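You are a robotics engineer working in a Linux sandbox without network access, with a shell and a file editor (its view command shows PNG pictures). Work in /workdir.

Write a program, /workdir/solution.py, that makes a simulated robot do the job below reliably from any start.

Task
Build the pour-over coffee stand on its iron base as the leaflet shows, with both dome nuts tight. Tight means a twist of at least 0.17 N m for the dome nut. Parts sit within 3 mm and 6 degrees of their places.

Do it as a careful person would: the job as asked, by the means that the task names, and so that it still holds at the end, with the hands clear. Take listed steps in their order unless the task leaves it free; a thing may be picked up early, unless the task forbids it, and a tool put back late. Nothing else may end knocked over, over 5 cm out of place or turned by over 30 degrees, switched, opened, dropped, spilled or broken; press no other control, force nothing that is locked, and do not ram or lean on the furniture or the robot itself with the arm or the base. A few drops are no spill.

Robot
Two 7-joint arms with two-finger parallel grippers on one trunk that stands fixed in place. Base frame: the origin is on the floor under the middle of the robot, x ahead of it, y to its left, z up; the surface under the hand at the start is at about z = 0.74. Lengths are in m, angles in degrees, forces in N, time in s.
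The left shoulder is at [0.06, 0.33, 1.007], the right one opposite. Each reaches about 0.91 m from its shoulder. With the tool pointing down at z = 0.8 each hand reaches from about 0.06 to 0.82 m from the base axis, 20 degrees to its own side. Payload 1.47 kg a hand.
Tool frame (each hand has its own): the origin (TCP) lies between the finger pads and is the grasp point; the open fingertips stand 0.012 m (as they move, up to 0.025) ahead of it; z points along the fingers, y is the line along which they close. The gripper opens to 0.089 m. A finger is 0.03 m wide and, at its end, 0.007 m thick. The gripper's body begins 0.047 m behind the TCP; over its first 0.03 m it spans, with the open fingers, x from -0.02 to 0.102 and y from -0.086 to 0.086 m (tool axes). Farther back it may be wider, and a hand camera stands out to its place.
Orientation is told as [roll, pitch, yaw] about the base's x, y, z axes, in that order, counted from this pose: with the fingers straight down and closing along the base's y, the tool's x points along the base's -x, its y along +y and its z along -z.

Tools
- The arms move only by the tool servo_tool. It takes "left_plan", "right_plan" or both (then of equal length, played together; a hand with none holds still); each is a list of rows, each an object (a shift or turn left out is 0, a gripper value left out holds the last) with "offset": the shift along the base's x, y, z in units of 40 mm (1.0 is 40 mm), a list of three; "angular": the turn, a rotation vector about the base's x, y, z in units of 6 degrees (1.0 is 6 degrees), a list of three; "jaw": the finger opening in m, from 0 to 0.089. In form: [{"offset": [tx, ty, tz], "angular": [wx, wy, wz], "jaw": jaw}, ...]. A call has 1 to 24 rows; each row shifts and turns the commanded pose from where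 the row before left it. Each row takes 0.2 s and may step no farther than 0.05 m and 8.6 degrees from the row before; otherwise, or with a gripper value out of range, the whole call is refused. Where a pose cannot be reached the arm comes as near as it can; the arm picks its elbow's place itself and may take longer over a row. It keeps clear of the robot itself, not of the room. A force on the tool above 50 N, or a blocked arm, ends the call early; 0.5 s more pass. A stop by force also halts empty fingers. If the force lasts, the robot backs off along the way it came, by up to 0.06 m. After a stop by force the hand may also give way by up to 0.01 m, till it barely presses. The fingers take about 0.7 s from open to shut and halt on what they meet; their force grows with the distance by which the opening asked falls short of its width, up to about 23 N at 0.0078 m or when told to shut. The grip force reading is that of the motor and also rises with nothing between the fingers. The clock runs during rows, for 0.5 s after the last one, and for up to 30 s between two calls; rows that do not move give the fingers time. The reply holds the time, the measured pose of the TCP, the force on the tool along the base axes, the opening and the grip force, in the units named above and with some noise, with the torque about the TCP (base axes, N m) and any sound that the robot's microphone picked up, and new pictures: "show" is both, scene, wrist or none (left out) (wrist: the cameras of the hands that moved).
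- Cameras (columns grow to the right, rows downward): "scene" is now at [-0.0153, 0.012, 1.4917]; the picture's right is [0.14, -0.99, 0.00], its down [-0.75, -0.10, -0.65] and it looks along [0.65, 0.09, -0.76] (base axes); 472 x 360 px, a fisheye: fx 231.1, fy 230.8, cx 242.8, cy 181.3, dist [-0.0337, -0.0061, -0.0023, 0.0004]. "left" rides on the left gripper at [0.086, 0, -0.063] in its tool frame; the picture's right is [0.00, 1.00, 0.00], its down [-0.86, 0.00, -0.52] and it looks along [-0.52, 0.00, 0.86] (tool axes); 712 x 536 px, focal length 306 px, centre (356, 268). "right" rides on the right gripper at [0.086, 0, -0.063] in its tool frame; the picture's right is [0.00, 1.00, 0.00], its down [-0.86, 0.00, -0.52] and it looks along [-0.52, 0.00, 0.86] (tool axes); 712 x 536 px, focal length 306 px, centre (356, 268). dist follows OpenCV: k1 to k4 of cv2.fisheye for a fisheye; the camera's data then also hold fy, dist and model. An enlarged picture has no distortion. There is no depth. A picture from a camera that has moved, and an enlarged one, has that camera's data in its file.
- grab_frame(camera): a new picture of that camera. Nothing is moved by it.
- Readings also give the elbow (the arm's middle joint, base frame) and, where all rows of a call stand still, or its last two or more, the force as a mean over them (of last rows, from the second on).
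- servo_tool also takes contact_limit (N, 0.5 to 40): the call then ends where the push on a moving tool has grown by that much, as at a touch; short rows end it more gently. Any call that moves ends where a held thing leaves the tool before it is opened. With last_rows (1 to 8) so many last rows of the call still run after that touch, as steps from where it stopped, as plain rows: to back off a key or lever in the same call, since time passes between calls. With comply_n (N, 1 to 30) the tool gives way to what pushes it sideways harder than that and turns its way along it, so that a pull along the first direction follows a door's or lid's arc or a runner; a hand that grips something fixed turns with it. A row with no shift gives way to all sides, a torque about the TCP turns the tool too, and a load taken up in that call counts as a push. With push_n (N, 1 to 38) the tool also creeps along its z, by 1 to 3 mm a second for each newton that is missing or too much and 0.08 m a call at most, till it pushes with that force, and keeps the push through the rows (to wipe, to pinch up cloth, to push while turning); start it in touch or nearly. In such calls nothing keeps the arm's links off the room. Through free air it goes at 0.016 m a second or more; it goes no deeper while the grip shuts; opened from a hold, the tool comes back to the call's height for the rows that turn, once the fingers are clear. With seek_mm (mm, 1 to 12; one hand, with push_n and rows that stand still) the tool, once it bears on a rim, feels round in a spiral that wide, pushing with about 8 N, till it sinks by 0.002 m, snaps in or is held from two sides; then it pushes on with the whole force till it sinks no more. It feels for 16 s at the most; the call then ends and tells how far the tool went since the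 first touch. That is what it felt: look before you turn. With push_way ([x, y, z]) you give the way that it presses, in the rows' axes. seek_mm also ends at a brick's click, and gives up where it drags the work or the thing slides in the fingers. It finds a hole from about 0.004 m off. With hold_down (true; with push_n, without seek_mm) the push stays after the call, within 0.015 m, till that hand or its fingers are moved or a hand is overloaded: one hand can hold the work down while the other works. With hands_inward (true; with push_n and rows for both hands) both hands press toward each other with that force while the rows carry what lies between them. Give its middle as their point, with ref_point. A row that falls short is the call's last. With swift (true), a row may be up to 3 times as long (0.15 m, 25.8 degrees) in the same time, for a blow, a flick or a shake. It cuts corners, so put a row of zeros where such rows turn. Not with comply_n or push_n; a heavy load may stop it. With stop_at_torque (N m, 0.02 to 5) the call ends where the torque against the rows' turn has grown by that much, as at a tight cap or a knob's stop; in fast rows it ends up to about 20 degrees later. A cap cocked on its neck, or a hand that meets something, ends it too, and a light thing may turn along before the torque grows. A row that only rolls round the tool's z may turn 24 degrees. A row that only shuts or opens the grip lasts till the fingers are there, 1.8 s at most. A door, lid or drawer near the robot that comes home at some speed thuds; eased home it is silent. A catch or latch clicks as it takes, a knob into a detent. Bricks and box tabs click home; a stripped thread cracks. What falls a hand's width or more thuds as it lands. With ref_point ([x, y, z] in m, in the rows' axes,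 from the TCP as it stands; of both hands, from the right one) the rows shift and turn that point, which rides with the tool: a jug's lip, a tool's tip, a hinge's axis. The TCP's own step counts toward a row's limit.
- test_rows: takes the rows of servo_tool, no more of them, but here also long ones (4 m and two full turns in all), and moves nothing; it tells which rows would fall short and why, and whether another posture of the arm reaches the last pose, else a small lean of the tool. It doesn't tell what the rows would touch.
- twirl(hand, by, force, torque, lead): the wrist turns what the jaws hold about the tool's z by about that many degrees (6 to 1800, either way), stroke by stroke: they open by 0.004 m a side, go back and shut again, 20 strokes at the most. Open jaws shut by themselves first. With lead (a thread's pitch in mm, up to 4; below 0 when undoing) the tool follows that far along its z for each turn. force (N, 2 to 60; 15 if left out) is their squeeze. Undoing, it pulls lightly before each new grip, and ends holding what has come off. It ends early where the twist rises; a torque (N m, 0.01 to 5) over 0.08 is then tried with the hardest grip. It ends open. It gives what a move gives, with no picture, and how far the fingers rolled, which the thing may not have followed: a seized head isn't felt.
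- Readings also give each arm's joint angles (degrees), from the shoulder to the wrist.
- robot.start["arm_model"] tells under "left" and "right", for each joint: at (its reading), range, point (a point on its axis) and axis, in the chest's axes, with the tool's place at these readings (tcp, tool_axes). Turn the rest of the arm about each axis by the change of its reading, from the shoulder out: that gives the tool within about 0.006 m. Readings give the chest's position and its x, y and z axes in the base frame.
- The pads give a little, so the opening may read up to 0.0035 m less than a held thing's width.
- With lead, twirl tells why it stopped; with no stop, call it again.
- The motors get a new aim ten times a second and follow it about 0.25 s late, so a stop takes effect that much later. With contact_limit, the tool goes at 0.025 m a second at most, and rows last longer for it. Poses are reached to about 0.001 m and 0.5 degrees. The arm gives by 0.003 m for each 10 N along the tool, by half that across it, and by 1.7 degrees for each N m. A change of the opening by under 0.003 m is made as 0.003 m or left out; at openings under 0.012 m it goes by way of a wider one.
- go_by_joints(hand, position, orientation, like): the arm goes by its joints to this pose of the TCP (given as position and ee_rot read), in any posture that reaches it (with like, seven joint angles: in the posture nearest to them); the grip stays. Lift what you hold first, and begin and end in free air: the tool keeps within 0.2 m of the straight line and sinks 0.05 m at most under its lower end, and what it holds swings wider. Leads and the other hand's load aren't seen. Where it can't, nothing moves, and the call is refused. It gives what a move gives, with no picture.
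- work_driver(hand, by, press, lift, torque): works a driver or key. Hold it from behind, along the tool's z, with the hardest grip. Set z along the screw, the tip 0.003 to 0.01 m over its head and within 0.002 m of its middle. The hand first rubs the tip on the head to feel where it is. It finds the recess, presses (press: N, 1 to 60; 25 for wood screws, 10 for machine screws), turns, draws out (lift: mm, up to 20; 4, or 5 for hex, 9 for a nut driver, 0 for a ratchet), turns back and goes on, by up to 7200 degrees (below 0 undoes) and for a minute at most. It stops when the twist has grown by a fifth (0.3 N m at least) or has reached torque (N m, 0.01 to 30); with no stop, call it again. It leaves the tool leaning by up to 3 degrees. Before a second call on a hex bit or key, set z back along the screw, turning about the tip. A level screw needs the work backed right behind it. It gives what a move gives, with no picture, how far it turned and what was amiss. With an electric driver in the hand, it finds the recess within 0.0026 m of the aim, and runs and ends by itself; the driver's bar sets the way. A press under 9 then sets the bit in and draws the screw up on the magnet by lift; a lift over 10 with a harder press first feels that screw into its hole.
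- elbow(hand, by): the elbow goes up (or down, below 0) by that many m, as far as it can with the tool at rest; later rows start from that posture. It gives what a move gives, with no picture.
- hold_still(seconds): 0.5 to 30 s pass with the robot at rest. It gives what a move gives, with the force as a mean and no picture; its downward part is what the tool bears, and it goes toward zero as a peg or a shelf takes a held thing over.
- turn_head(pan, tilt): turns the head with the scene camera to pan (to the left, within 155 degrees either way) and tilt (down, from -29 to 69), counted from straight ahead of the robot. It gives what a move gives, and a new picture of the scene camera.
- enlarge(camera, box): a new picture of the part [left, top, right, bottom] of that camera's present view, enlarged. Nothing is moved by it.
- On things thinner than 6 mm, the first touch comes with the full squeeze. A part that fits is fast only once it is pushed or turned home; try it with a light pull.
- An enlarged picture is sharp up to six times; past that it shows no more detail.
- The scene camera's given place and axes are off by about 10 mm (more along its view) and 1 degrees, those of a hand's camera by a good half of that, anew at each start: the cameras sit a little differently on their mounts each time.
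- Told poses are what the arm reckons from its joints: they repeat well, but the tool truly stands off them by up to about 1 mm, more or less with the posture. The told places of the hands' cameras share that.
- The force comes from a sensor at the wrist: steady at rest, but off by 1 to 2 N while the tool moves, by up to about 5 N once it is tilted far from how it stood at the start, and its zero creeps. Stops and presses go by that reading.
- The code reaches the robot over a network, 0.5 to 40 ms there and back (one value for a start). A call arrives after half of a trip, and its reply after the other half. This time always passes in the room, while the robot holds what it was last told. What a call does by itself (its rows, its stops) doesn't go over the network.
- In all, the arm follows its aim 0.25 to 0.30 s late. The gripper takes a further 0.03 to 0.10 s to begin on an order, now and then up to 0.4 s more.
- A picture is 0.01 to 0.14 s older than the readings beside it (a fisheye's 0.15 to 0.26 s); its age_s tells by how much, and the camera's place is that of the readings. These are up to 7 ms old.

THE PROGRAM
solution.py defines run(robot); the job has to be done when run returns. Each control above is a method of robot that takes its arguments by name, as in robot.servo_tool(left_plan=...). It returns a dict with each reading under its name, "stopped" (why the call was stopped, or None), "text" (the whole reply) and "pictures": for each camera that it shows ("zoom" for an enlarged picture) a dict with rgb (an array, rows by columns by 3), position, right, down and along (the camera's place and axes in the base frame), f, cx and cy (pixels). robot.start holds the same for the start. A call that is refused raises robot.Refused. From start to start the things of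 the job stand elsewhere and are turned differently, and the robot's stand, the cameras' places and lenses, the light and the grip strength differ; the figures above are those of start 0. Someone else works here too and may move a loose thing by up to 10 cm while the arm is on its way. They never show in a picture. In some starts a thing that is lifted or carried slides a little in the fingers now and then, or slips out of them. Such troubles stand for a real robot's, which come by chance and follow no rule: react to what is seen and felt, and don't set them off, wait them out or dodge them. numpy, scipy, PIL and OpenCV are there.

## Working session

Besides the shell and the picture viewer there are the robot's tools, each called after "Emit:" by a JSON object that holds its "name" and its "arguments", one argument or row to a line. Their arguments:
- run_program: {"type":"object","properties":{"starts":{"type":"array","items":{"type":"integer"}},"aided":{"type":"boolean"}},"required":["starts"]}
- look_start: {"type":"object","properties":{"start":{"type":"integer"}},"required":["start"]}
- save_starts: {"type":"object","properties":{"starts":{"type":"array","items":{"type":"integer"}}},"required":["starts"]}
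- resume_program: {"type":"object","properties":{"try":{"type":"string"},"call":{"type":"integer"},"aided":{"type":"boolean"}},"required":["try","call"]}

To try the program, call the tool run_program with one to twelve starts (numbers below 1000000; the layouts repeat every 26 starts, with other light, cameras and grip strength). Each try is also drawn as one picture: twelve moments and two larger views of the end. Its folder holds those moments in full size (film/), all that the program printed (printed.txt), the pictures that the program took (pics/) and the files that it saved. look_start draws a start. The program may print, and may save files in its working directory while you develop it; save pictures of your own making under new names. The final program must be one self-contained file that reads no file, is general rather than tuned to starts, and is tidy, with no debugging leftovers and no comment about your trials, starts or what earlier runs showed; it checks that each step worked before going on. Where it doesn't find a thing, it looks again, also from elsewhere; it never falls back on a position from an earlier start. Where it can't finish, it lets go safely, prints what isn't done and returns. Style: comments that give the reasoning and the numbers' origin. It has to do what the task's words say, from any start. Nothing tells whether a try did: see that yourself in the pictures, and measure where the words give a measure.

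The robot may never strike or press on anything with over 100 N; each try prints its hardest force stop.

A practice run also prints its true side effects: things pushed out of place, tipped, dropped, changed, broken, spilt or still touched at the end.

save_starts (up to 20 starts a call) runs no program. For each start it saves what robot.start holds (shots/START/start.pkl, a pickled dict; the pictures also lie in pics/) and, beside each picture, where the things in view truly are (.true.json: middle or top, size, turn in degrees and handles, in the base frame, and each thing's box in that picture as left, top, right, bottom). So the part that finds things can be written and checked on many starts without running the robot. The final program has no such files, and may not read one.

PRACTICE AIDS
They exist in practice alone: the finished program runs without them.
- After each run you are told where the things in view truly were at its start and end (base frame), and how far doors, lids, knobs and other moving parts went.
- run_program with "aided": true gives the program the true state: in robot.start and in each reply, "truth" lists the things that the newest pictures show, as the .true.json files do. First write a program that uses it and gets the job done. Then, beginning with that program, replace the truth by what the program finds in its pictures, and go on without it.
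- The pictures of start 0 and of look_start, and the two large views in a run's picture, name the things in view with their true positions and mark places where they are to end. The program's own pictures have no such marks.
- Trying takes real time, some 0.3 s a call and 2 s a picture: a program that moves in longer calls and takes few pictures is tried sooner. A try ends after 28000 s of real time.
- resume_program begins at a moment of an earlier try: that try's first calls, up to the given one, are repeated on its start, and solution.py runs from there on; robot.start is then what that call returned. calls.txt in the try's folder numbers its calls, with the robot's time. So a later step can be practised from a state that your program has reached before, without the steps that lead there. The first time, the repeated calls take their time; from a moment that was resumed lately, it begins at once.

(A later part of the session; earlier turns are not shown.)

View /workdir/tmp/a.png

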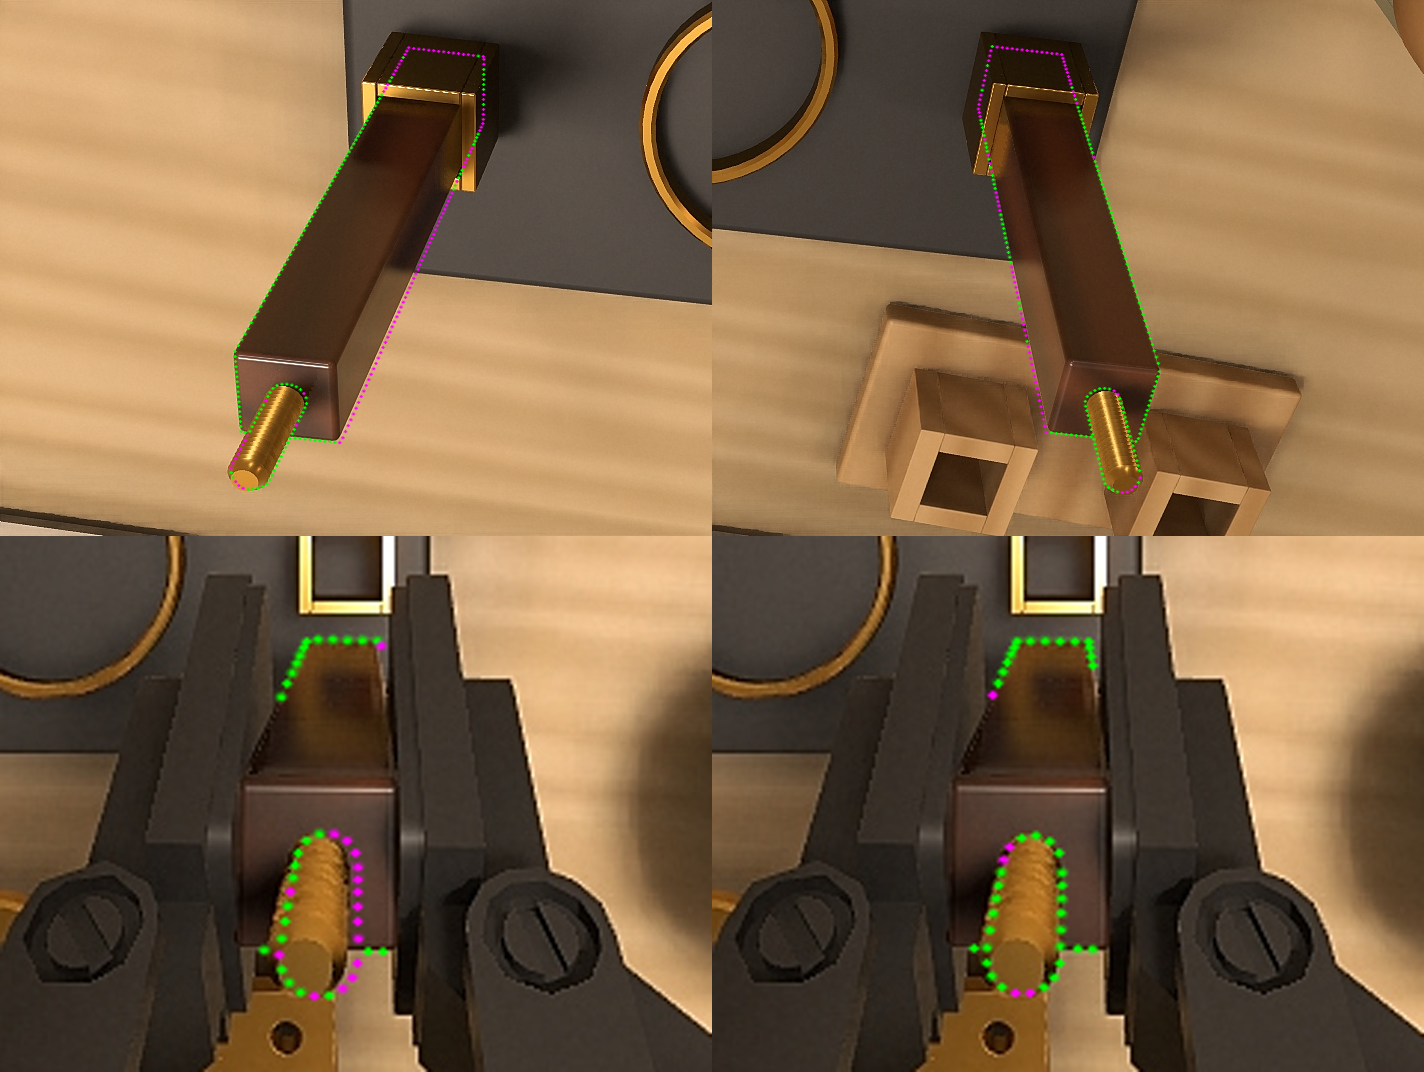

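```bash
cd /workdir && ls && cat build.sh resume.sh lg.sh && wc -l src/*
```

```text
__pycache__
ba.py
build.sh
dbg.py
dev0.py
geo.py
lg.sh
mont.py
pics
resume.sh
runs
shots
solution.py
src
start0
tmp
#!/bin/bash
cd /workdir
cat src/[a-y]_*.py > solution.py
if [ "$1" = dev ]; then cat src/z_dev.py >> solution.py; [ -n "$2" ] && cat "$2" >> solution.py; fi
python3 -m py_compile solution.py && wc -l solution.py
#!/bin/bash
# resume.sh RUN STEP [extra]: builds solution.py that goes on from the saved state before that step (= number of parts in the stand)
cd /workdir
python3 - "$1" "$2" <<'PY'
import pickle,sys
st=[s for s in pickle.load(open(f'runs/{sys.argv[1]}/data.pkl','rb'))['states'] if len(s['stand'])==int(sys.argv[2])][0]
open('tmp/_res.py','w').write(f'_ST={st!r}\ndef dev(robot):\n    _restore(robot,_ST).build()\n'); print('resume at call',st['call'])
PY
[ -n "$3" ] && cat "$3" >> tmp/_res.py
./build.sh dev tmp/_res.py
#!/bin/bash
# lg.sh RUN [from-pattern] : condensed log
f=$(ls -d /workdir/runs/$1 | tail -1)/log.txt
sed -n "/${2:-PLAN}/,\$p" $f | grep -v -E '^[0-9]+ t[0-9]+ . (travel|fly|take|swing|put|release|settle)<[a-z_<>]* +\[.*q \[[-0-9, ]*\] *$' | sed -E 's/ T \[[^]]*\]//; s/ +/ /g; s/(locate|measure_grip|fit_part)\/see //; s/\{.contact_limit.: [0-9.]*\}//; s/stopped in row ([0-9]+) \([a-z]+ hand\): TOUCH/touch\1/' | cut -c1-${W:-330}
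   78 src/a_head.py
  115 src/b_shapes.py
  276 src/c_vision.py
  173 src/d_arm.py
  131 src/e_find.py
   93 src/f_plan.py
  432 src/g_job.py
   74 src/z_dev.py
 1372 total
```

```bash
cd /workdir && cat src/a_head.py src/b_shapes.py
```

```text
"""Build the pour-over coffee stand: posts, beaker, bridge, dome nuts, dripper, filter.

The parts are found by fitting their outlines to the hand cameras' pictures. A held part is
measured again in the hand, by the camera that also sees its seat, so that the errors of camera
and arm cancel and a part that slid in the fingers is still set down right.
Lengths are in m and angles in degrees. A pose is a 4 x 4 matrix in the base frame.
"""
import copy
import functools
import itertools
import math
import re
from collections import namedtuple

import cv2
import numpy as np
from scipy import ndimage
from scipy.optimize import least_squares
from scipy.spatial import ConvexHull
from scipy.spatial.transform import Rotation

MM = 0.001
UP = np.array([0.0, 0.0, 1.0])


class Trouble(Exception):
    """A step did not work out; the text says what was seen or felt."""


class Lost(Trouble):
    """A part was not found from any side, so trying again is of no use."""


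# ---------------------------------------------------------------- poses

def shift(x=0.0, y=0.0, z=0.0):
    pose = np.eye(4)
    pose[:3, 3] = x, y, z
    return pose


def spin(x=0.0, y=0.0, z=0.0):
    """The turn by a rotation vector in degrees."""
    pose = np.eye(4)
    pose[:3, :3] = Rotation.from_rotvec([x, y, z], degrees=True).as_matrix()
    return pose


def apply(pose, points):
    return np.asarray(points) @ pose[:3, :3].T + pose[:3, 3]


def inverse(pose):
    return np.linalg.inv(pose)


def turn_between(a, b):
    """The rotation vector (base axes, degrees) that takes pose a's axes to pose b's."""
    return Rotation.from_matrix(b[:3, :3] @ a[:3, :3].T).as_rotvec(degrees=True)


def heading(vector):
    return math.degrees(math.atan2(vector[1], vector[0]))


def lean(pose):
    """The angle between the pose's z and the vertical."""
    return math.degrees(math.acos(np.clip(pose[2, 2], -1, 1)))


def apart(a, b):
    """The distance between two poses, seen from above."""
    return float(np.linalg.norm(a[:2, 3] - b[:2, 3]))


def wrap(angle, period=360):
    return (angle + period / 2) % period - period / 2


# ---------------------------------------------------------------- the parts' shapes
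# Sizes are in mm, measured on the parts from several calibrated views. A shape is a list of
# convex pieces; its origin lies in the middle of its underside, with z up.
# A cue weighs the relative steps of red, green and blue from outside to inside of an outline;
# relative steps do not depend on the light's brightness or the camera's colour cast.
BRASS = (1.0, 0.0, -1.0)     # more saturated than the wooden table
GOLD = (1.2, 0.0, -0.4)      # a bright brass rim against dark iron or shadow
DARK = (-0.6, -0.3, 0.0)     # iron and black plastic
WALNUT = (0.0, -0.6, -0.3)   # short of green and blue beside wood, iron and brass alike
GREEN = (-1.5, 1.5, 0.0)     # glaze
GLASS = (-4.0, 3.0, 1.0)     # only a tint, hence the high gain
CORK = (1.0, -1.5, -0.5)     # the beaker's band: redder and darker than glass and table
GLARE = (0.0, 0.0, 0.5)      # flat brass that mirrors a lamp
LIGHT = (0.8, 0.0, 0.0)      # a pale floor or wall inside a dark rim

# A solid piece hides the outlines of its fellows. A mark is a line drawn on the part; with a
# window, it shows only where it is seen through that opening. Of two cues, either will do.
Piece = namedtuple('Piece', 'corners cues solid window')


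def block(half_x, half_y, z0, z1, x=0.0, y=0.0):
    return MM * np.array(list(itertools.product(
        (x - half_x, x + half_x), (y - half_y, y + half_y), {z0, z1})))


def lathe(*profile):
    """The corners of a round body with these (radius, height) pairs."""
    a = np.linspace(0, 2 * np.pi, 48, endpoint=False)
    return MM * np.vstack([np.c_[r * np.cos(a), r * np.sin(a), np.full(len(a), z)]
                           for r, z in profile])


def solid(corners, *cues):
    return Piece(corners, np.resize(cues, (2, 3)) if cues else None, True, None)


def mark(corners, *cues, sign=1, window=None):
    return Piece(corners, sign * np.resize(cues, (2, 3)), False, window)


SOCKET_X, SOCKET_TOP, PLATE_TOP = 76 * MM, 38 * MM, 14 * MM
POST_WOOD, POST_TOP = 112 * MM, 132 * MM
BRIDGE_THICK = 8 * MM

SHAPES = {
    'base': [solid(np.vstack([block(98, 50, 2, 12), block(96.5, 48.5, 0, 14)]), DARK)]
    + [piece for x in (-76, 76) for piece in (
        solid(block(11.35, 11.35, 14, 38, x)),
        mark(block(11.35, 11.35, 38, 38, x), GOLD),
        mark(block(8.35, 8.35, 38, 38, x), GOLD, sign=-1))]
    + [mark(lathe((33.6, 20)), GOLD), mark(lathe((31, 20)), GOLD, sign=-1)],
    'post': [solid(block(7.9, 7.9, 0, 111.8), WALNUT, BRASS),
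             solid(lathe((2.9, 112), (2.9, 130.5), (1.9, 132))),
             mark(lathe((2.9, 112), (2.9, 130.5), (1.9, 132)), BRASS)],
    'beaker': [solid(lathe((29, 0), (30, 2), (30, 92)), GLASS, LIGHT)]
    + [mark(lathe((30.1, z)), CORK, np.negative(CORK)) for z in (56, 78)],
    'bridge': [solid(block(87.9, 10.9, 0.1, 7.9), BRASS, GLARE),
               solid(lathe((34, 0), (35, 1), (35, 7), (34, 8)), BRASS, GLARE)],
    'nut': [solid(lathe((12.2, 0), (12.2, 12.5)), BRASS),
            solid(lathe((10.2, 12.5), (9.4, 15.4), (7.2, 18.4), (3.9, 20.3), (0, 21)), BRASS)],
    # Both cones mirror the table, so their rims and floors are the lines to go by.
    'dripper': [solid(lathe((28.2, 16), (46, 65.4))), solid(lathe((33, 10.5), (33, 13.5))),
                solid(lathe((24.5, 0), (24.5, 10))),
                mark(lathe((45.8, 65.3)), GREEN), mark(lathe((42.5, 66.5)), LIGHT, sign=-1),
                mark(lathe((23.1, 16.2)), LIGHT, window=lathe((42, 66.5)))],
    'filter': [solid(lathe((21.5, 0), (45.8, 64.8))),
               mark(lathe((43, 58.3), (45.8, 64.8)), DARK, np.negative(GREEN)),
               mark(lathe((41, 58.6)), LIGHT, window=lathe((43, 64.8))),
               mark(lathe((20.5, 2.3)), LIGHT, window=lathe((42, 64.8)))],
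    # These are only kept clear of. A neighbour's place and the leaflet begin at x = 0.
    'holder': [solid(block(57, 28, 0, 8)), solid(block(47, 17, 8, 32))],
    'rest': [solid(block(66, 24, 0, 14))],
    'neighbour': [solid(block(200, 600, 0, 60, 225)), solid(block(200, 600, 0, 160, 360))],
    'leaflet': [solid(np.vstack([block(90, 800, 0, 0, 90), block(1, 800, 280, 280, 90)]))],
}

OPEN = 0.089


def tip_ahead(opening):
    """How far the fingertips stand ahead of the TCP: they swing on 55 mm links."""
    return math.sqrt(0.055 ** 2 - (opening / 2 - 0.009) ** 2) - 0.030


def finger_blocks(opening, sizes=((16, 7, 0, 16), (16, 13, 16, 42), (19, 24, 42, 55), (20, 41, 55, 85))):
    """Both fingers in the tool frame, from the tip to the knuckle.

    Each block has a half width, a thickness, and how far behind the tip it begins and ends.
    """
    half, tip = opening / 2 / MM, tip_ahead(opening) / MM
    return [block(width, thick / 2, tip - back, tip - front, y=side * (half + thick / 2))
            for side in (-1, 1) for width, thick, front, back in sizes]


def filled(bodies):
    """Points at most 12 mm apart all through the boxes round these bodies."""
    return np.vstack([list(itertools.product(*(np.linspace(a, b, int((b - a) / 0.012) + 2)
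                                                for a, b in zip(body.min(0), body.max(0)))))
                      for body in bodies])


@functools.lru_cache(None)
def hand_points(opening):
    """The fingers, the gripper's body, the camera and the wrist, in the tool frame."""
    return filled(finger_blocks(opening) + [block(38, 58, -160, -77), block(43, 25, -105, -47, x=63),
                                            block(50, 50, -230, -160)])


@functools.lru_cache(None)
def facets(kind):
    """For each solid piece of a shape: its box and the planes of its faces."""
    return [(piece.corners.min(0), piece.corners.max(0),
             np.unique(ConvexHull(piece.corners).equations.round(6), axis=0))
            for piece in SHAPES[kind] if piece.solid]
```

```bash
cd /workdir && cat src/c_vision.py src/d_arm.py
```

```text
# ---------------------------------------------------------------- seeing

def told_camera(picture):
    pose = shift(*picture['position'])
    axes = np.column_stack([picture['right'], picture['down'], picture['along']])
    pose[:3, :3] = Rotation.from_matrix(axes).as_matrix()
    return pose


class View:
    """A picture with its camera; eye is the camera's pose in the tool frame."""

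    def __init__(self, picture, tool, eye, opening):
        self.f, self.centre = picture['f'], np.array([picture['cx'], picture['cy']])
        self.rgb, self.tool, self.opening = picture['rgb'], tool, opening
        self.size = np.array(self.rgb.shape[1::-1])
        # The offset keeps the grain of near-black pixels from counting as large relative steps.
        self.colour = cv2.GaussianBlur(self.rgb.astype(np.float32) + 12, (0, 0), 0.7)
        self.mount(eye)

    def mount(self, eye):
        self.pose = self.tool @ eye
        self.free = np.ones(self.rgb.shape[:2], np.uint8)
        self.free[max(0, int(self.centre[1] + 0.66 * self.f)):] = 0  # the camera's own housing
        self.free = self.hiding([apply(self.tool, b) for b in finger_blocks(self.opening)]).free

    def local(self, points):
        return (points - self.pose[:3, 3]) @ self.pose[:3, :3]

    def project(self, points):
        p = self.local(points)
        return self.centre + self.f * p[..., :2] / np.maximum(p[..., 2:], 0.005)

    def scale(self, points):
        """Pixels per metre at these points."""
        return self.f / np.maximum(self.local(points)[..., 2], 0.005)

    def hull(self, corners):
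        """The corners on a convex piece's outline, in order, and their pixels."""
        uv = self.project(corners).astype(np.float32)
        order = cv2.convexHull(uv, returnPoints=False).ravel()
        return corners[order], uv[order]

    def hiding(self, bodies):
        """This view with these convex bodies, and 2 pixels round them, no longer counted as free."""
        view, hidden = copy.copy(self), np.zeros_like(self.free)
        for corners in bodies:
            if self.local(corners)[:, 2].max() > 0.02:
                cv2.fillConvexPoly(hidden, np.int32(self.hull(corners)[1]), 1)
        view.free = self.free & (1 - cv2.dilate(hidden, np.ones((5, 5), np.uint8)))
        return view


def sample(image, uv, border=cv2.BORDER_REPLICATE):
    """The image at a 2-D grid of pixel positions; a pixel's middle lies at +0.5."""
    return cv2.remap(image, np.float32(uv - 0.5), None, cv2.INTER_LINEAR, borderMode=border)


def is_free(mask, uv):
    return sample(mask, uv, cv2.BORDER_CONSTANT) > 0


def outside(polygon, points):
    """How far 2-D points lie beyond the sides of a convex polygon; below 0 inside it."""
    out = (np.roll(polygon, -1, 0) - polygon)[:, ::-1] * [1, -1]
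    out = out / (np.linalg.norm(out, axis=1, keepdims=True) + 1e-9)
    return (points @ out.T - (polygon * out).sum(1)).max(1)


Outline = namedtuple('Outline', 'points normals cues')


def outline(shape, pose, view, mask, spacing):
    """Points on the shape's visible outlines, with outward normals in the picture and cues."""
    hulls = [view.hull(apply(pose, piece.corners)) for piece in shape]
    found = []
    for piece, (corners, uv) in zip(shape, hulls):
        if piece.cues is None or len(uv) < 3 or view.local(corners)[:, 2].min() < 0.02:
            continue
        sides, edges = np.roll(corners, -1, 0) - corners, np.roll(uv, -1, 0) - uv
        lengths = np.linalg.norm(edges, axis=1) + 1e-9
        ends = np.cumsum(lengths)
        at = np.arange(0.5, ends[-1] / spacing) * spacing
        k = np.searchsorted(ends, at)
        points = corners[k] + sides[k] * (1 - (ends[k] - at) / lengths[k])[:, None]
        normals = edges[k, ::-1] * [1, -1] / lengths[k, None]
        if not len(points):
            continue
        pixels = view.project(points)
        keep = is_free(mask, pixels[None])[0]
        for other, (_, rim) in zip(shape, hulls):
            if piece.solid and other.solid and other is not piece:
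                keep &= outside(rim, pixels) > 1
        if piece.window is not None:
            keep &= outside(view.hull(apply(pose, piece.window))[1], pixels) < 0
        found.append((points[keep], normals[keep], np.tile(piece.cues, (keep.sum(), 1, 1))))
    found = found or [(np.zeros((0, 3)), np.zeros((0, 2)), np.zeros((0, 2, 3)))]
    return Outline(*map(np.vstack, zip(*found)))


EDGE = 0.08  # the least cue step that counts as an edge: above the grain and the wood's pattern


def clearest(changes, cues):
    """For each point's row of colour changes: the step in the better of the point's two cues."""
    return np.maximum(*(changes @ np.float32(cues[:, k, :, None]) for k in (0, 1)))[..., 0]


def nearest_edges(view, line, span):
    """For each outline point: how many pixels out along its normal the best edge lies."""
    steps = np.arange(-14, 15) / 12
    uv = view.project(line.points)[:, None] + line.normals[:, None] * (span[:, None] * steps)[..., None]
    colour = sample(view.colour, uv)
    change = (colour[:, :-4] - colour[:, 4:]) / colour.mean(1, keepdims=True)
    strength = clearest(change, line.cues)
    # The step is taken over a third of the span; a short span sees only part of a soft edge.
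    strength *= np.maximum(1, 6 / span)[:, None]
    peak = np.zeros(strength.shape, bool)
    peak[:, 1:-1] = (strength[:, 1:-1] >= strength[:, :-2]) & (strength[:, 1:-1] > strength[:, 2:])
    merit = np.sqrt(np.maximum(strength, 0)) * peak * (1 - 0.5 * steps[2:-2] ** 2)
    k, n = np.clip(merit.argmax(1), 1, 23), np.arange(len(span))
    before, best, after = strength[n, k - 1], strength[n, k], strength[n, k + 1]
    fraction = 0.5 * (after - before) / np.maximum(2 * best - before - after, 1e-6)
    return (k - 12 + np.clip(fraction, -1, 1)) / 12 * span, peak[n, k] & (best > EDGE)


Fit = namedtuple('Fit', 'pose support count')

# How far (mm) along and by how much (degrees) about x, y and z a fit may leave its first guess.
ON_TABLE = (20, 20, 1, 0.01, 0.01, 10)
UPRIGHT = (20, 20, 20, 0.01, 0.01, 10)
LOOSE = (20, 20, 20, 10, 10, 10)


def fit(shape, guess, views, freedom=ON_TABLE, spans=(3, 2, 1.2, 0.7, 0.5), frame=None):
    """Move the shape till its outlines lie on the pictures' edges.

    Each round looks for edges within a span (mm) of the outlines and solves for the pose by
    reweighted least squares. The freedom counts in the frame, or else in the base's axes.
    support is the share of the visible points that end on an edge.
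    """
    prior = np.diag(1 / (np.array(freedom) * np.repeat([MM, math.radians(1)], 3)) ** 2)
    frame = shift(*guess[:3, 3]) if frame is None else frame
    pose, riding, support, count = frame, inverse(frame) @ guess, 0.0, 0
    for span in spans:
        rows = []
        for view in views:
            spacing = np.clip(2 * MM * view.scale(guess[:3, 3]), 2.5, 6)
            line = outline(shape, pose @ riding, view, view.free, spacing)
            if not len(line.points):
                continue
            scale = view.scale(line.points)
            reach = np.maximum(span * MM * scale, 2.0)
            offset, seen = nearest_edges(view, line, reach)
            # The normal's direction in space: moving a point along it moves its pixel outward.
            p = view.local(line.points)
            way = np.c_[line.normals, -(line.normals * p[:, :2]).sum(1) / p[:, 2]] * scale[:, None]
            way = way @ view.pose[:3, :3].T @ pose[:3, :3]
            lever = np.cross(apply(inverse(pose), line.points), way)
            rows.append((np.c_[way, lever], offset, seen, reach, np.hypot(0.7, 0.2 * MM * scale)))
        if not rows:
            return Fit(guess, 0.0, 0)
        slope, offset, seen, reach, noise = map(np.concatenate, zip(*rows))
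        gone = inverse(frame) @ pose
        gone = np.r_[gone[:3, 3], Rotation.from_matrix(gone[:3, :3]).as_rotvec()]
        step = np.zeros(6)
        for width in (0.8, 0.5, 0.3, 0.2, 0.2):
            miss = (offset - slope @ step) / np.maximum(width * reach, noise)
            # Neighbouring points share their errors, so ten of them count as one.
            weight = seen / (1 + miss ** 2) ** 2 / noise ** 2 / 10
            step = np.linalg.solve(slope.T * weight @ slope + prior,
                                   slope.T * weight @ offset - prior @ gone)
        pose = pose @ shift(*step[:3]) @ spin(*np.degrees(step[3:]))
        support, count = np.mean(seen & (abs(offset - slope @ step) < 1.5 * noise)), len(seen)
    return Fit(pose @ riding, float(support), count)


def scan(shape, guesses, views, radius, step, axes=np.eye(3)[:2]):
    """Slide each guess over a grid along two axes; give (score, pose), the best guess first."""
    line = np.arange(-radius, radius + step / 2, step)
    grid = np.array(list(itertools.product(line, line))) @ axes
    totals = np.zeros((len(guesses), 2, len(grid)))
    for view in views:
        gap = max(1.0, step * view.scale(guesses[0][:3, 3]))
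        if gap > 40:
            continue
        image = np.log(cv2.GaussianBlur(view.colour, (0, 0), 0.4 * gap))
        everywhere = np.ones_like(view.free)
        for total, guess in zip(totals, guesses):
            points, normals, cues = outline(shape, guess, view, everywhere, 3 * gap)
            if len(points):
                uv = view.project(points[:, None] + grid)
                out = gap * normals[:, None]
                edge = clearest(sample(image, uv - out) - sample(image, uv + out), cues)
                free = is_free(view.free, uv)
                total += (np.clip(edge / (5 * EDGE), -1, 1) * free).sum(0), 0.8 * free.sum(0) + 0.2 * len(uv)
    scores = totals[:, 0] / (totals[:, 1] + 1e-9)
    best = [(s.max(), shift(*grid[s.argmax()]) @ guess) for s, guess in zip(scores, guesses)]
    return sorted(best, key=lambda pair: -pair[0])


CELL = 3 * MM


def level_map(views, heights, area):
    """The area (x0, x1, y0, y1) from above: x, y and the log colour against the table's.

    The views are laid onto level planes at the given heights. They agree only about things that
    really are at those heights, so their median drops what merely lines up in one picture.
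    """
    x, y = np.meshgrid(np.arange(area[0], area[1], CELL), np.arange(area[2], area[3], CELL), indexing='ij')
    layers = []
    for view, z in itertools.product(views, heights):
        uv = view.project(np.dstack([x, y, np.full(x.shape, z)]))
        layer, free = np.log(sample(view.colour, uv)), is_free(view.free, uv)
        if free.any():
            layers.append(np.ma.array(layer - np.median(layer[free], axis=0), mask=np.dstack([~free] * 3)))
    colour = np.ma.median(np.ma.stack(layers), axis=0).filled(0) if layers else np.zeros(x.shape + (3,))
    return x, y, colour


def blobs(views, cue, heights, size, area):
    """Places in the area where a patch of this size stands out in the cue, the clearest first."""
    x, y, colour = level_map(views, heights, area)
    contrast = (ndimage.gaussian_filter(colour @ cue, 0.25 * size / CELL, mode='constant')
                - ndimage.gaussian_filter(colour @ cue, 0.8 * size / CELL, mode='constant'))
    peaks = np.flatnonzero(contrast == ndimage.maximum_filter(contrast, int(size / CELL) | 1))
    peaks = peaks[np.argsort(-contrast.flat[peaks])]
    return list(zip(x.flat[peaks], y.flat[peaks]))


def calibrate(views):
    """The camera's true place on its mount, from views of the same things from several sides.

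    Two rays to one feature meet only if the mount is right. Returns the correction, or None if
    too few features agree.
    """
    sift, features = cv2.SIFT_create(2000, contrastThreshold=0.015), []
    for view in views:
        keys, words = sift.detectAndCompute(cv2.cvtColor(view.rgb, cv2.COLOR_RGB2GRAY), view.free)
        if len(keys) > 10:
            # OpenCV's SIFT reports positions a quarter pixel short of this picture convention.
            uv = (np.array([key.pt for key in keys]) + 0.25 - view.centre) / view.f
            rays = np.c_[uv, np.ones(len(uv))]
            features.append((view.pose, rays / np.linalg.norm(rays, axis=1, keepdims=True),
                             np.sqrt(words / words.sum(1, keepdims=True))))
    pairs = [(told_a, rays_a[best.queryIdx], told_b, rays_b[best.trainIdx])
             for (told_a, rays_a, words_a), (told_b, rays_b, words_b) in itertools.combinations(features, 2)
             for best, second in cv2.BFMatcher().knnMatch(words_a, words_b, k=2)
             if best.distance < 0.75 * second.distance]
    if len(pairs) < 100:
        return None
    told_a, rays_a, told_b, rays_b = map(np.array, zip(*pairs))

    def mount(x):
        return shift(*x[:3] * MM) @ spin(*x[3:])

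    def meet(x):
        """By how many pixels the rays of each pair miss, and how far away they pass."""
        a, b = told_a @ mount(x), told_b @ mount(x)
        u, v = np.einsum('nij,nj->ni', a[:, :3, :3], rays_a), np.einsum('nij,nj->ni', b[:, :3, :3], rays_b)
        base, across = b[:, :3, 3] - a[:, :3, 3], np.cross(u, v)
        sine = np.linalg.norm(across, axis=1) + 1e-9
        far = np.array([(np.cross(base, ray) * across).sum(1) / sine ** 2 for ray in (v, u)])
        return (base * across).sum(1) / sine / np.hypot(*far) * views[0].f, far

    x = np.zeros(6)
    for gate, soft in ((15, 3), (4, 0.5), (1.5, 0.3)):
        miss, far = meet(x)
        keep = (abs(miss) < gate) & (far.min(0) > 0.1) & (far.max(0) < 0.8)
        if keep.sum() < 80:
            return None
        x = least_squares(lambda x: meet(x)[0][keep], x, loss='cauchy', f_scale=soft).x
    return mount(x)


# ---------------------------------------------------------------- moving

FINGERS_DOWN = spin(x=180)  # with the camera on the far side, the wrist is mid-way in its range


def hand(x, y, z, yaw=0.0, tilt=0.0, roll=0.0):
    """A tool pose. The camera stands off toward yaw; tilt swings the fingers that way too."""
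    return shift(x, y, z) @ spin(z=yaw) @ spin(y=-tilt) @ spin(x=roll) @ FINGERS_DOWN


class Arm:
    """One arm with its gripper and camera."""

    def __init__(self, robot, side):
        self.robot, self.side = robot, side
        self.sign = 1 if side == 'left' else -1
        self.shoulder = np.array([0.06, 0.33 * self.sign, 1.007])
        self.table = 0.74  # the table's height as this arm reckons it; refined in the survey
        self.read(robot.start)
        # Rows count from the last commanded pose, which the arm misses by up to 0.7 mm.
        self.aim = self.pose
        self.eye = self.told_eye = inverse(self.pose) @ told_camera(robot.start['pictures'][side])
        self.last = None

    def read(self, reply):
        self.reply = reply
        self.pose = shift(*reply[f'{self.side}_position'])
        turn = Rotation.from_euler('xyz', reply[f'{self.side}_ee_rot'], degrees=True)
        self.pose[:3, :3] = turn.as_matrix() @ np.diag([-1, 1, -1])
        self.opening = reply[f'{self.side}_grip_width']
        self.force = np.array(reply[f'{self.side}_ft_force'])

    def spare_reach(self, pose):
        """By how much the wrist is nearer than a stretched arm and farther than a folded one.

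        From the arm model: the links span 0.649 m at most, and the wrist's middle lies 0.247 m
        behind the TCP and 0.076 m off the tool's axis, on the side toward the shoulder.
        """
        way = apply(inverse(pose), self.shoulder) + [0, 0, 0.247]
        span = math.hypot(math.hypot(way[0], way[1]) - 0.076, way[2])
        return min(0.649 - span, span - 0.17)

    def leaned(self, pose, spare=4 * MM):
        """The pose, leaned outward just as far as a stretched arm calls for."""
        outward = spin(z=self.bearing(pose))[:3, 1]
        for angle in np.arange(0, 30, 0.5):
            leaning = spin(*-angle * outward) @ pose
            leaning[:3, 3] = pose[:3, 3]
            if self.spare_reach(leaning) >= spare:
                return leaning
        return pose

    def bearing(self, pose):
        return heading(pose[:3, 3] - self.shoulder)

    def line(self, goal, count, start=None):
        """Poses from start to goal, turning the way round that spares the wrist's range."""
        start = self.aim if start is None else start
        yaw = wrap(heading(goal[:3, 0]) - heading(start[:3, 0]))
        if abs(yaw) > 45:
            now = self.sign * self.reply[f'{self.side}_joint angles'][6]
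            then = now + yaw - self.bearing(goal) + self.bearing(start)
            yaw += wrap(then) - then
        rest, poses = turn_between(start, spin(z=-yaw) @ goal), []
        for t in np.arange(1, count + 1) / count:
            pose = spin(z=yaw * t) @ spin(*rest * t) @ start
            pose[:3, 3] = (1 - t) * start[:3, 3] + t * goal[:3, 3]
            poses.append(pose)
        return poses

    def swing(self, pose):
        """Go by the joints, high above the table, to the posture with the elbow on top.

        Left to itself the elbow wanders from move to move, till a joint is at its end.
        """
        bearing = self.bearing(pose)
        like = [-self.sign * bearing, 20, 0, 90, 0, 60, self.sign * wrap(heading(pose[:3, 0]) - bearing)]
        turn = Rotation.from_matrix(pose[:3, :3] @ np.diag([-1, 1, -1])).as_euler('xyz', degrees=True)
        try:
            self.read(self.robot.go_by_joints(hand=self.side, position=pose[:3, 3].tolist(),
                                              orientation=turn.tolist(), like=like))
            self.aim = self.pose
        except self.robot.Refused:
            self.go(*map(self.leaned, self.line(pose, 12)))

    def servo(self, rows, **options):
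        """Play rows, 24 to a call. Returns why a call was stopped, or None."""
        for first in range(0, len(rows), 24):
            self.read(self.robot.servo_tool(**{f'{self.side}_plan': rows[first:first + 24]}, **options))
            if self.reply['stopped']:
                self.aim = self.pose
                if 'left the tool' in self.reply['stopped']:
                    raise Trouble(f'a part slipped out of the {self.side} hand')
                return self.reply['stopped']
        return None

    def follow(self, poses, step=0.03, rest=2, jaw=None, **options):
        """Go through the poses in rows of at most step (m) and 8 degrees, then let the arm settle."""
        rows = []
        for pose in poses:
            way, turn = pose[:3, 3] - self.aim[:3, 3], turn_between(self.aim, pose)
            count = max(1, math.ceil(np.linalg.norm(way) / step - 1e-6), math.ceil(np.linalg.norm(turn) / 8))
            rows += [{'offset': (way / count / 0.04).tolist(), 'angular': (turn / count / 6).tolist()}] * count
            self.aim = pose
        rows += [{'offset': [0, 0, 0]}] * rest
        if jaw is not None:
            rows[0] = {**rows[0], 'jaw': jaw}
        return self.servo(rows, **options)

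    def go(self, *poses, rest=2, **options):
        """A move through free air, which has to arrive."""
        for _ in range(2):
            stopped = self.follow(poses, rest=rest, **options)
            short = np.linalg.norm(self.pose[:3, 3] - poses[-1][:3, 3])
            if not stopped and short < (1.5 if rest else 6) * MM:
                return
            # After a row that fell short, the robot counts from where the tool got.
            self.aim, poses = self.pose, poses[-1:]
            if stopped:
                break
        if stopped or short > 3 * MM:
            raise Trouble(f'the {self.side} arm ended {short / MM:.0f} mm from its aim ({stopped})')

    def rise(self, height, **options):
        self.go(shift(z=height) @ self.aim, **options)

    def feel(self, goal, step, limit=5):
        """Go to the goal, but stop at a touch. Returns whether there was one.

        The motors follow 0.25 s late, so the hand runs on for about one step after a touch.
        """
        start = self.aim
        stopped = self.follow([goal], step, rest=1, contact_limit=limit)
        if stopped and "row's line" in stopped:
            # The rows now count from the point on their line that the tool got to.
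            way = (goal - start)[:3, 3]
            share = (self.pose - start)[:3, 3] @ way / (way @ way)
            self.aim = spin(*share * turn_between(start, goal)) @ start
            self.aim[:3, 3] = start[:3, 3] + share * way
        return bool(stopped)

    def twirl(self, **options):
        """Turn the held nut. Returns why that ended, or None."""
        self.read(self.robot.twirl(hand=self.side, **options))
        self.aim = self.pose
        return self.reply['stopped']

    def settle(self):
        self.servo([{'offset': [0, 0, 0]}])

    def set_jaw(self, opening):
        self.servo([{'jaw': opening}, {'offset': [0, 0, 0]}])

    def look(self, at=None):
        """A picture of the hand's camera; given points, an enlargement of them in the last one."""
        if at is None:
            picture = self.robot.grab_frame(camera=self.side)['pictures'][self.side]
        else:
            uv, size = self.last.project(at), self.last.size
            low, high = uv.min(0) - 8, uv.max(0) + 8
            half = size / 2 * np.clip(((high - low) / size).max(), 1 / 6, 1)
            middle = np.clip((low + high) / 2, half, size - half)
            box = np.r_[middle - half, middle + half].round().astype(int).tolist()
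            picture = self.robot.enlarge(camera=self.side, box=box)['pictures']['zoom']
        # The picture's data tell the tool's turn more finely than a reply does. The position stays
        # the reply's: the two differ by up to 1 mm, and it is the reply's that the rows go by.
        tool = told_camera(picture) @ inverse(self.told_eye)
        tool[:3, 3] = self.pose[:3, 3]
        self.pose = tool
        view = View(picture, tool, self.eye, self.opening)
        self.last = view if at is None else self.last
        return view
```

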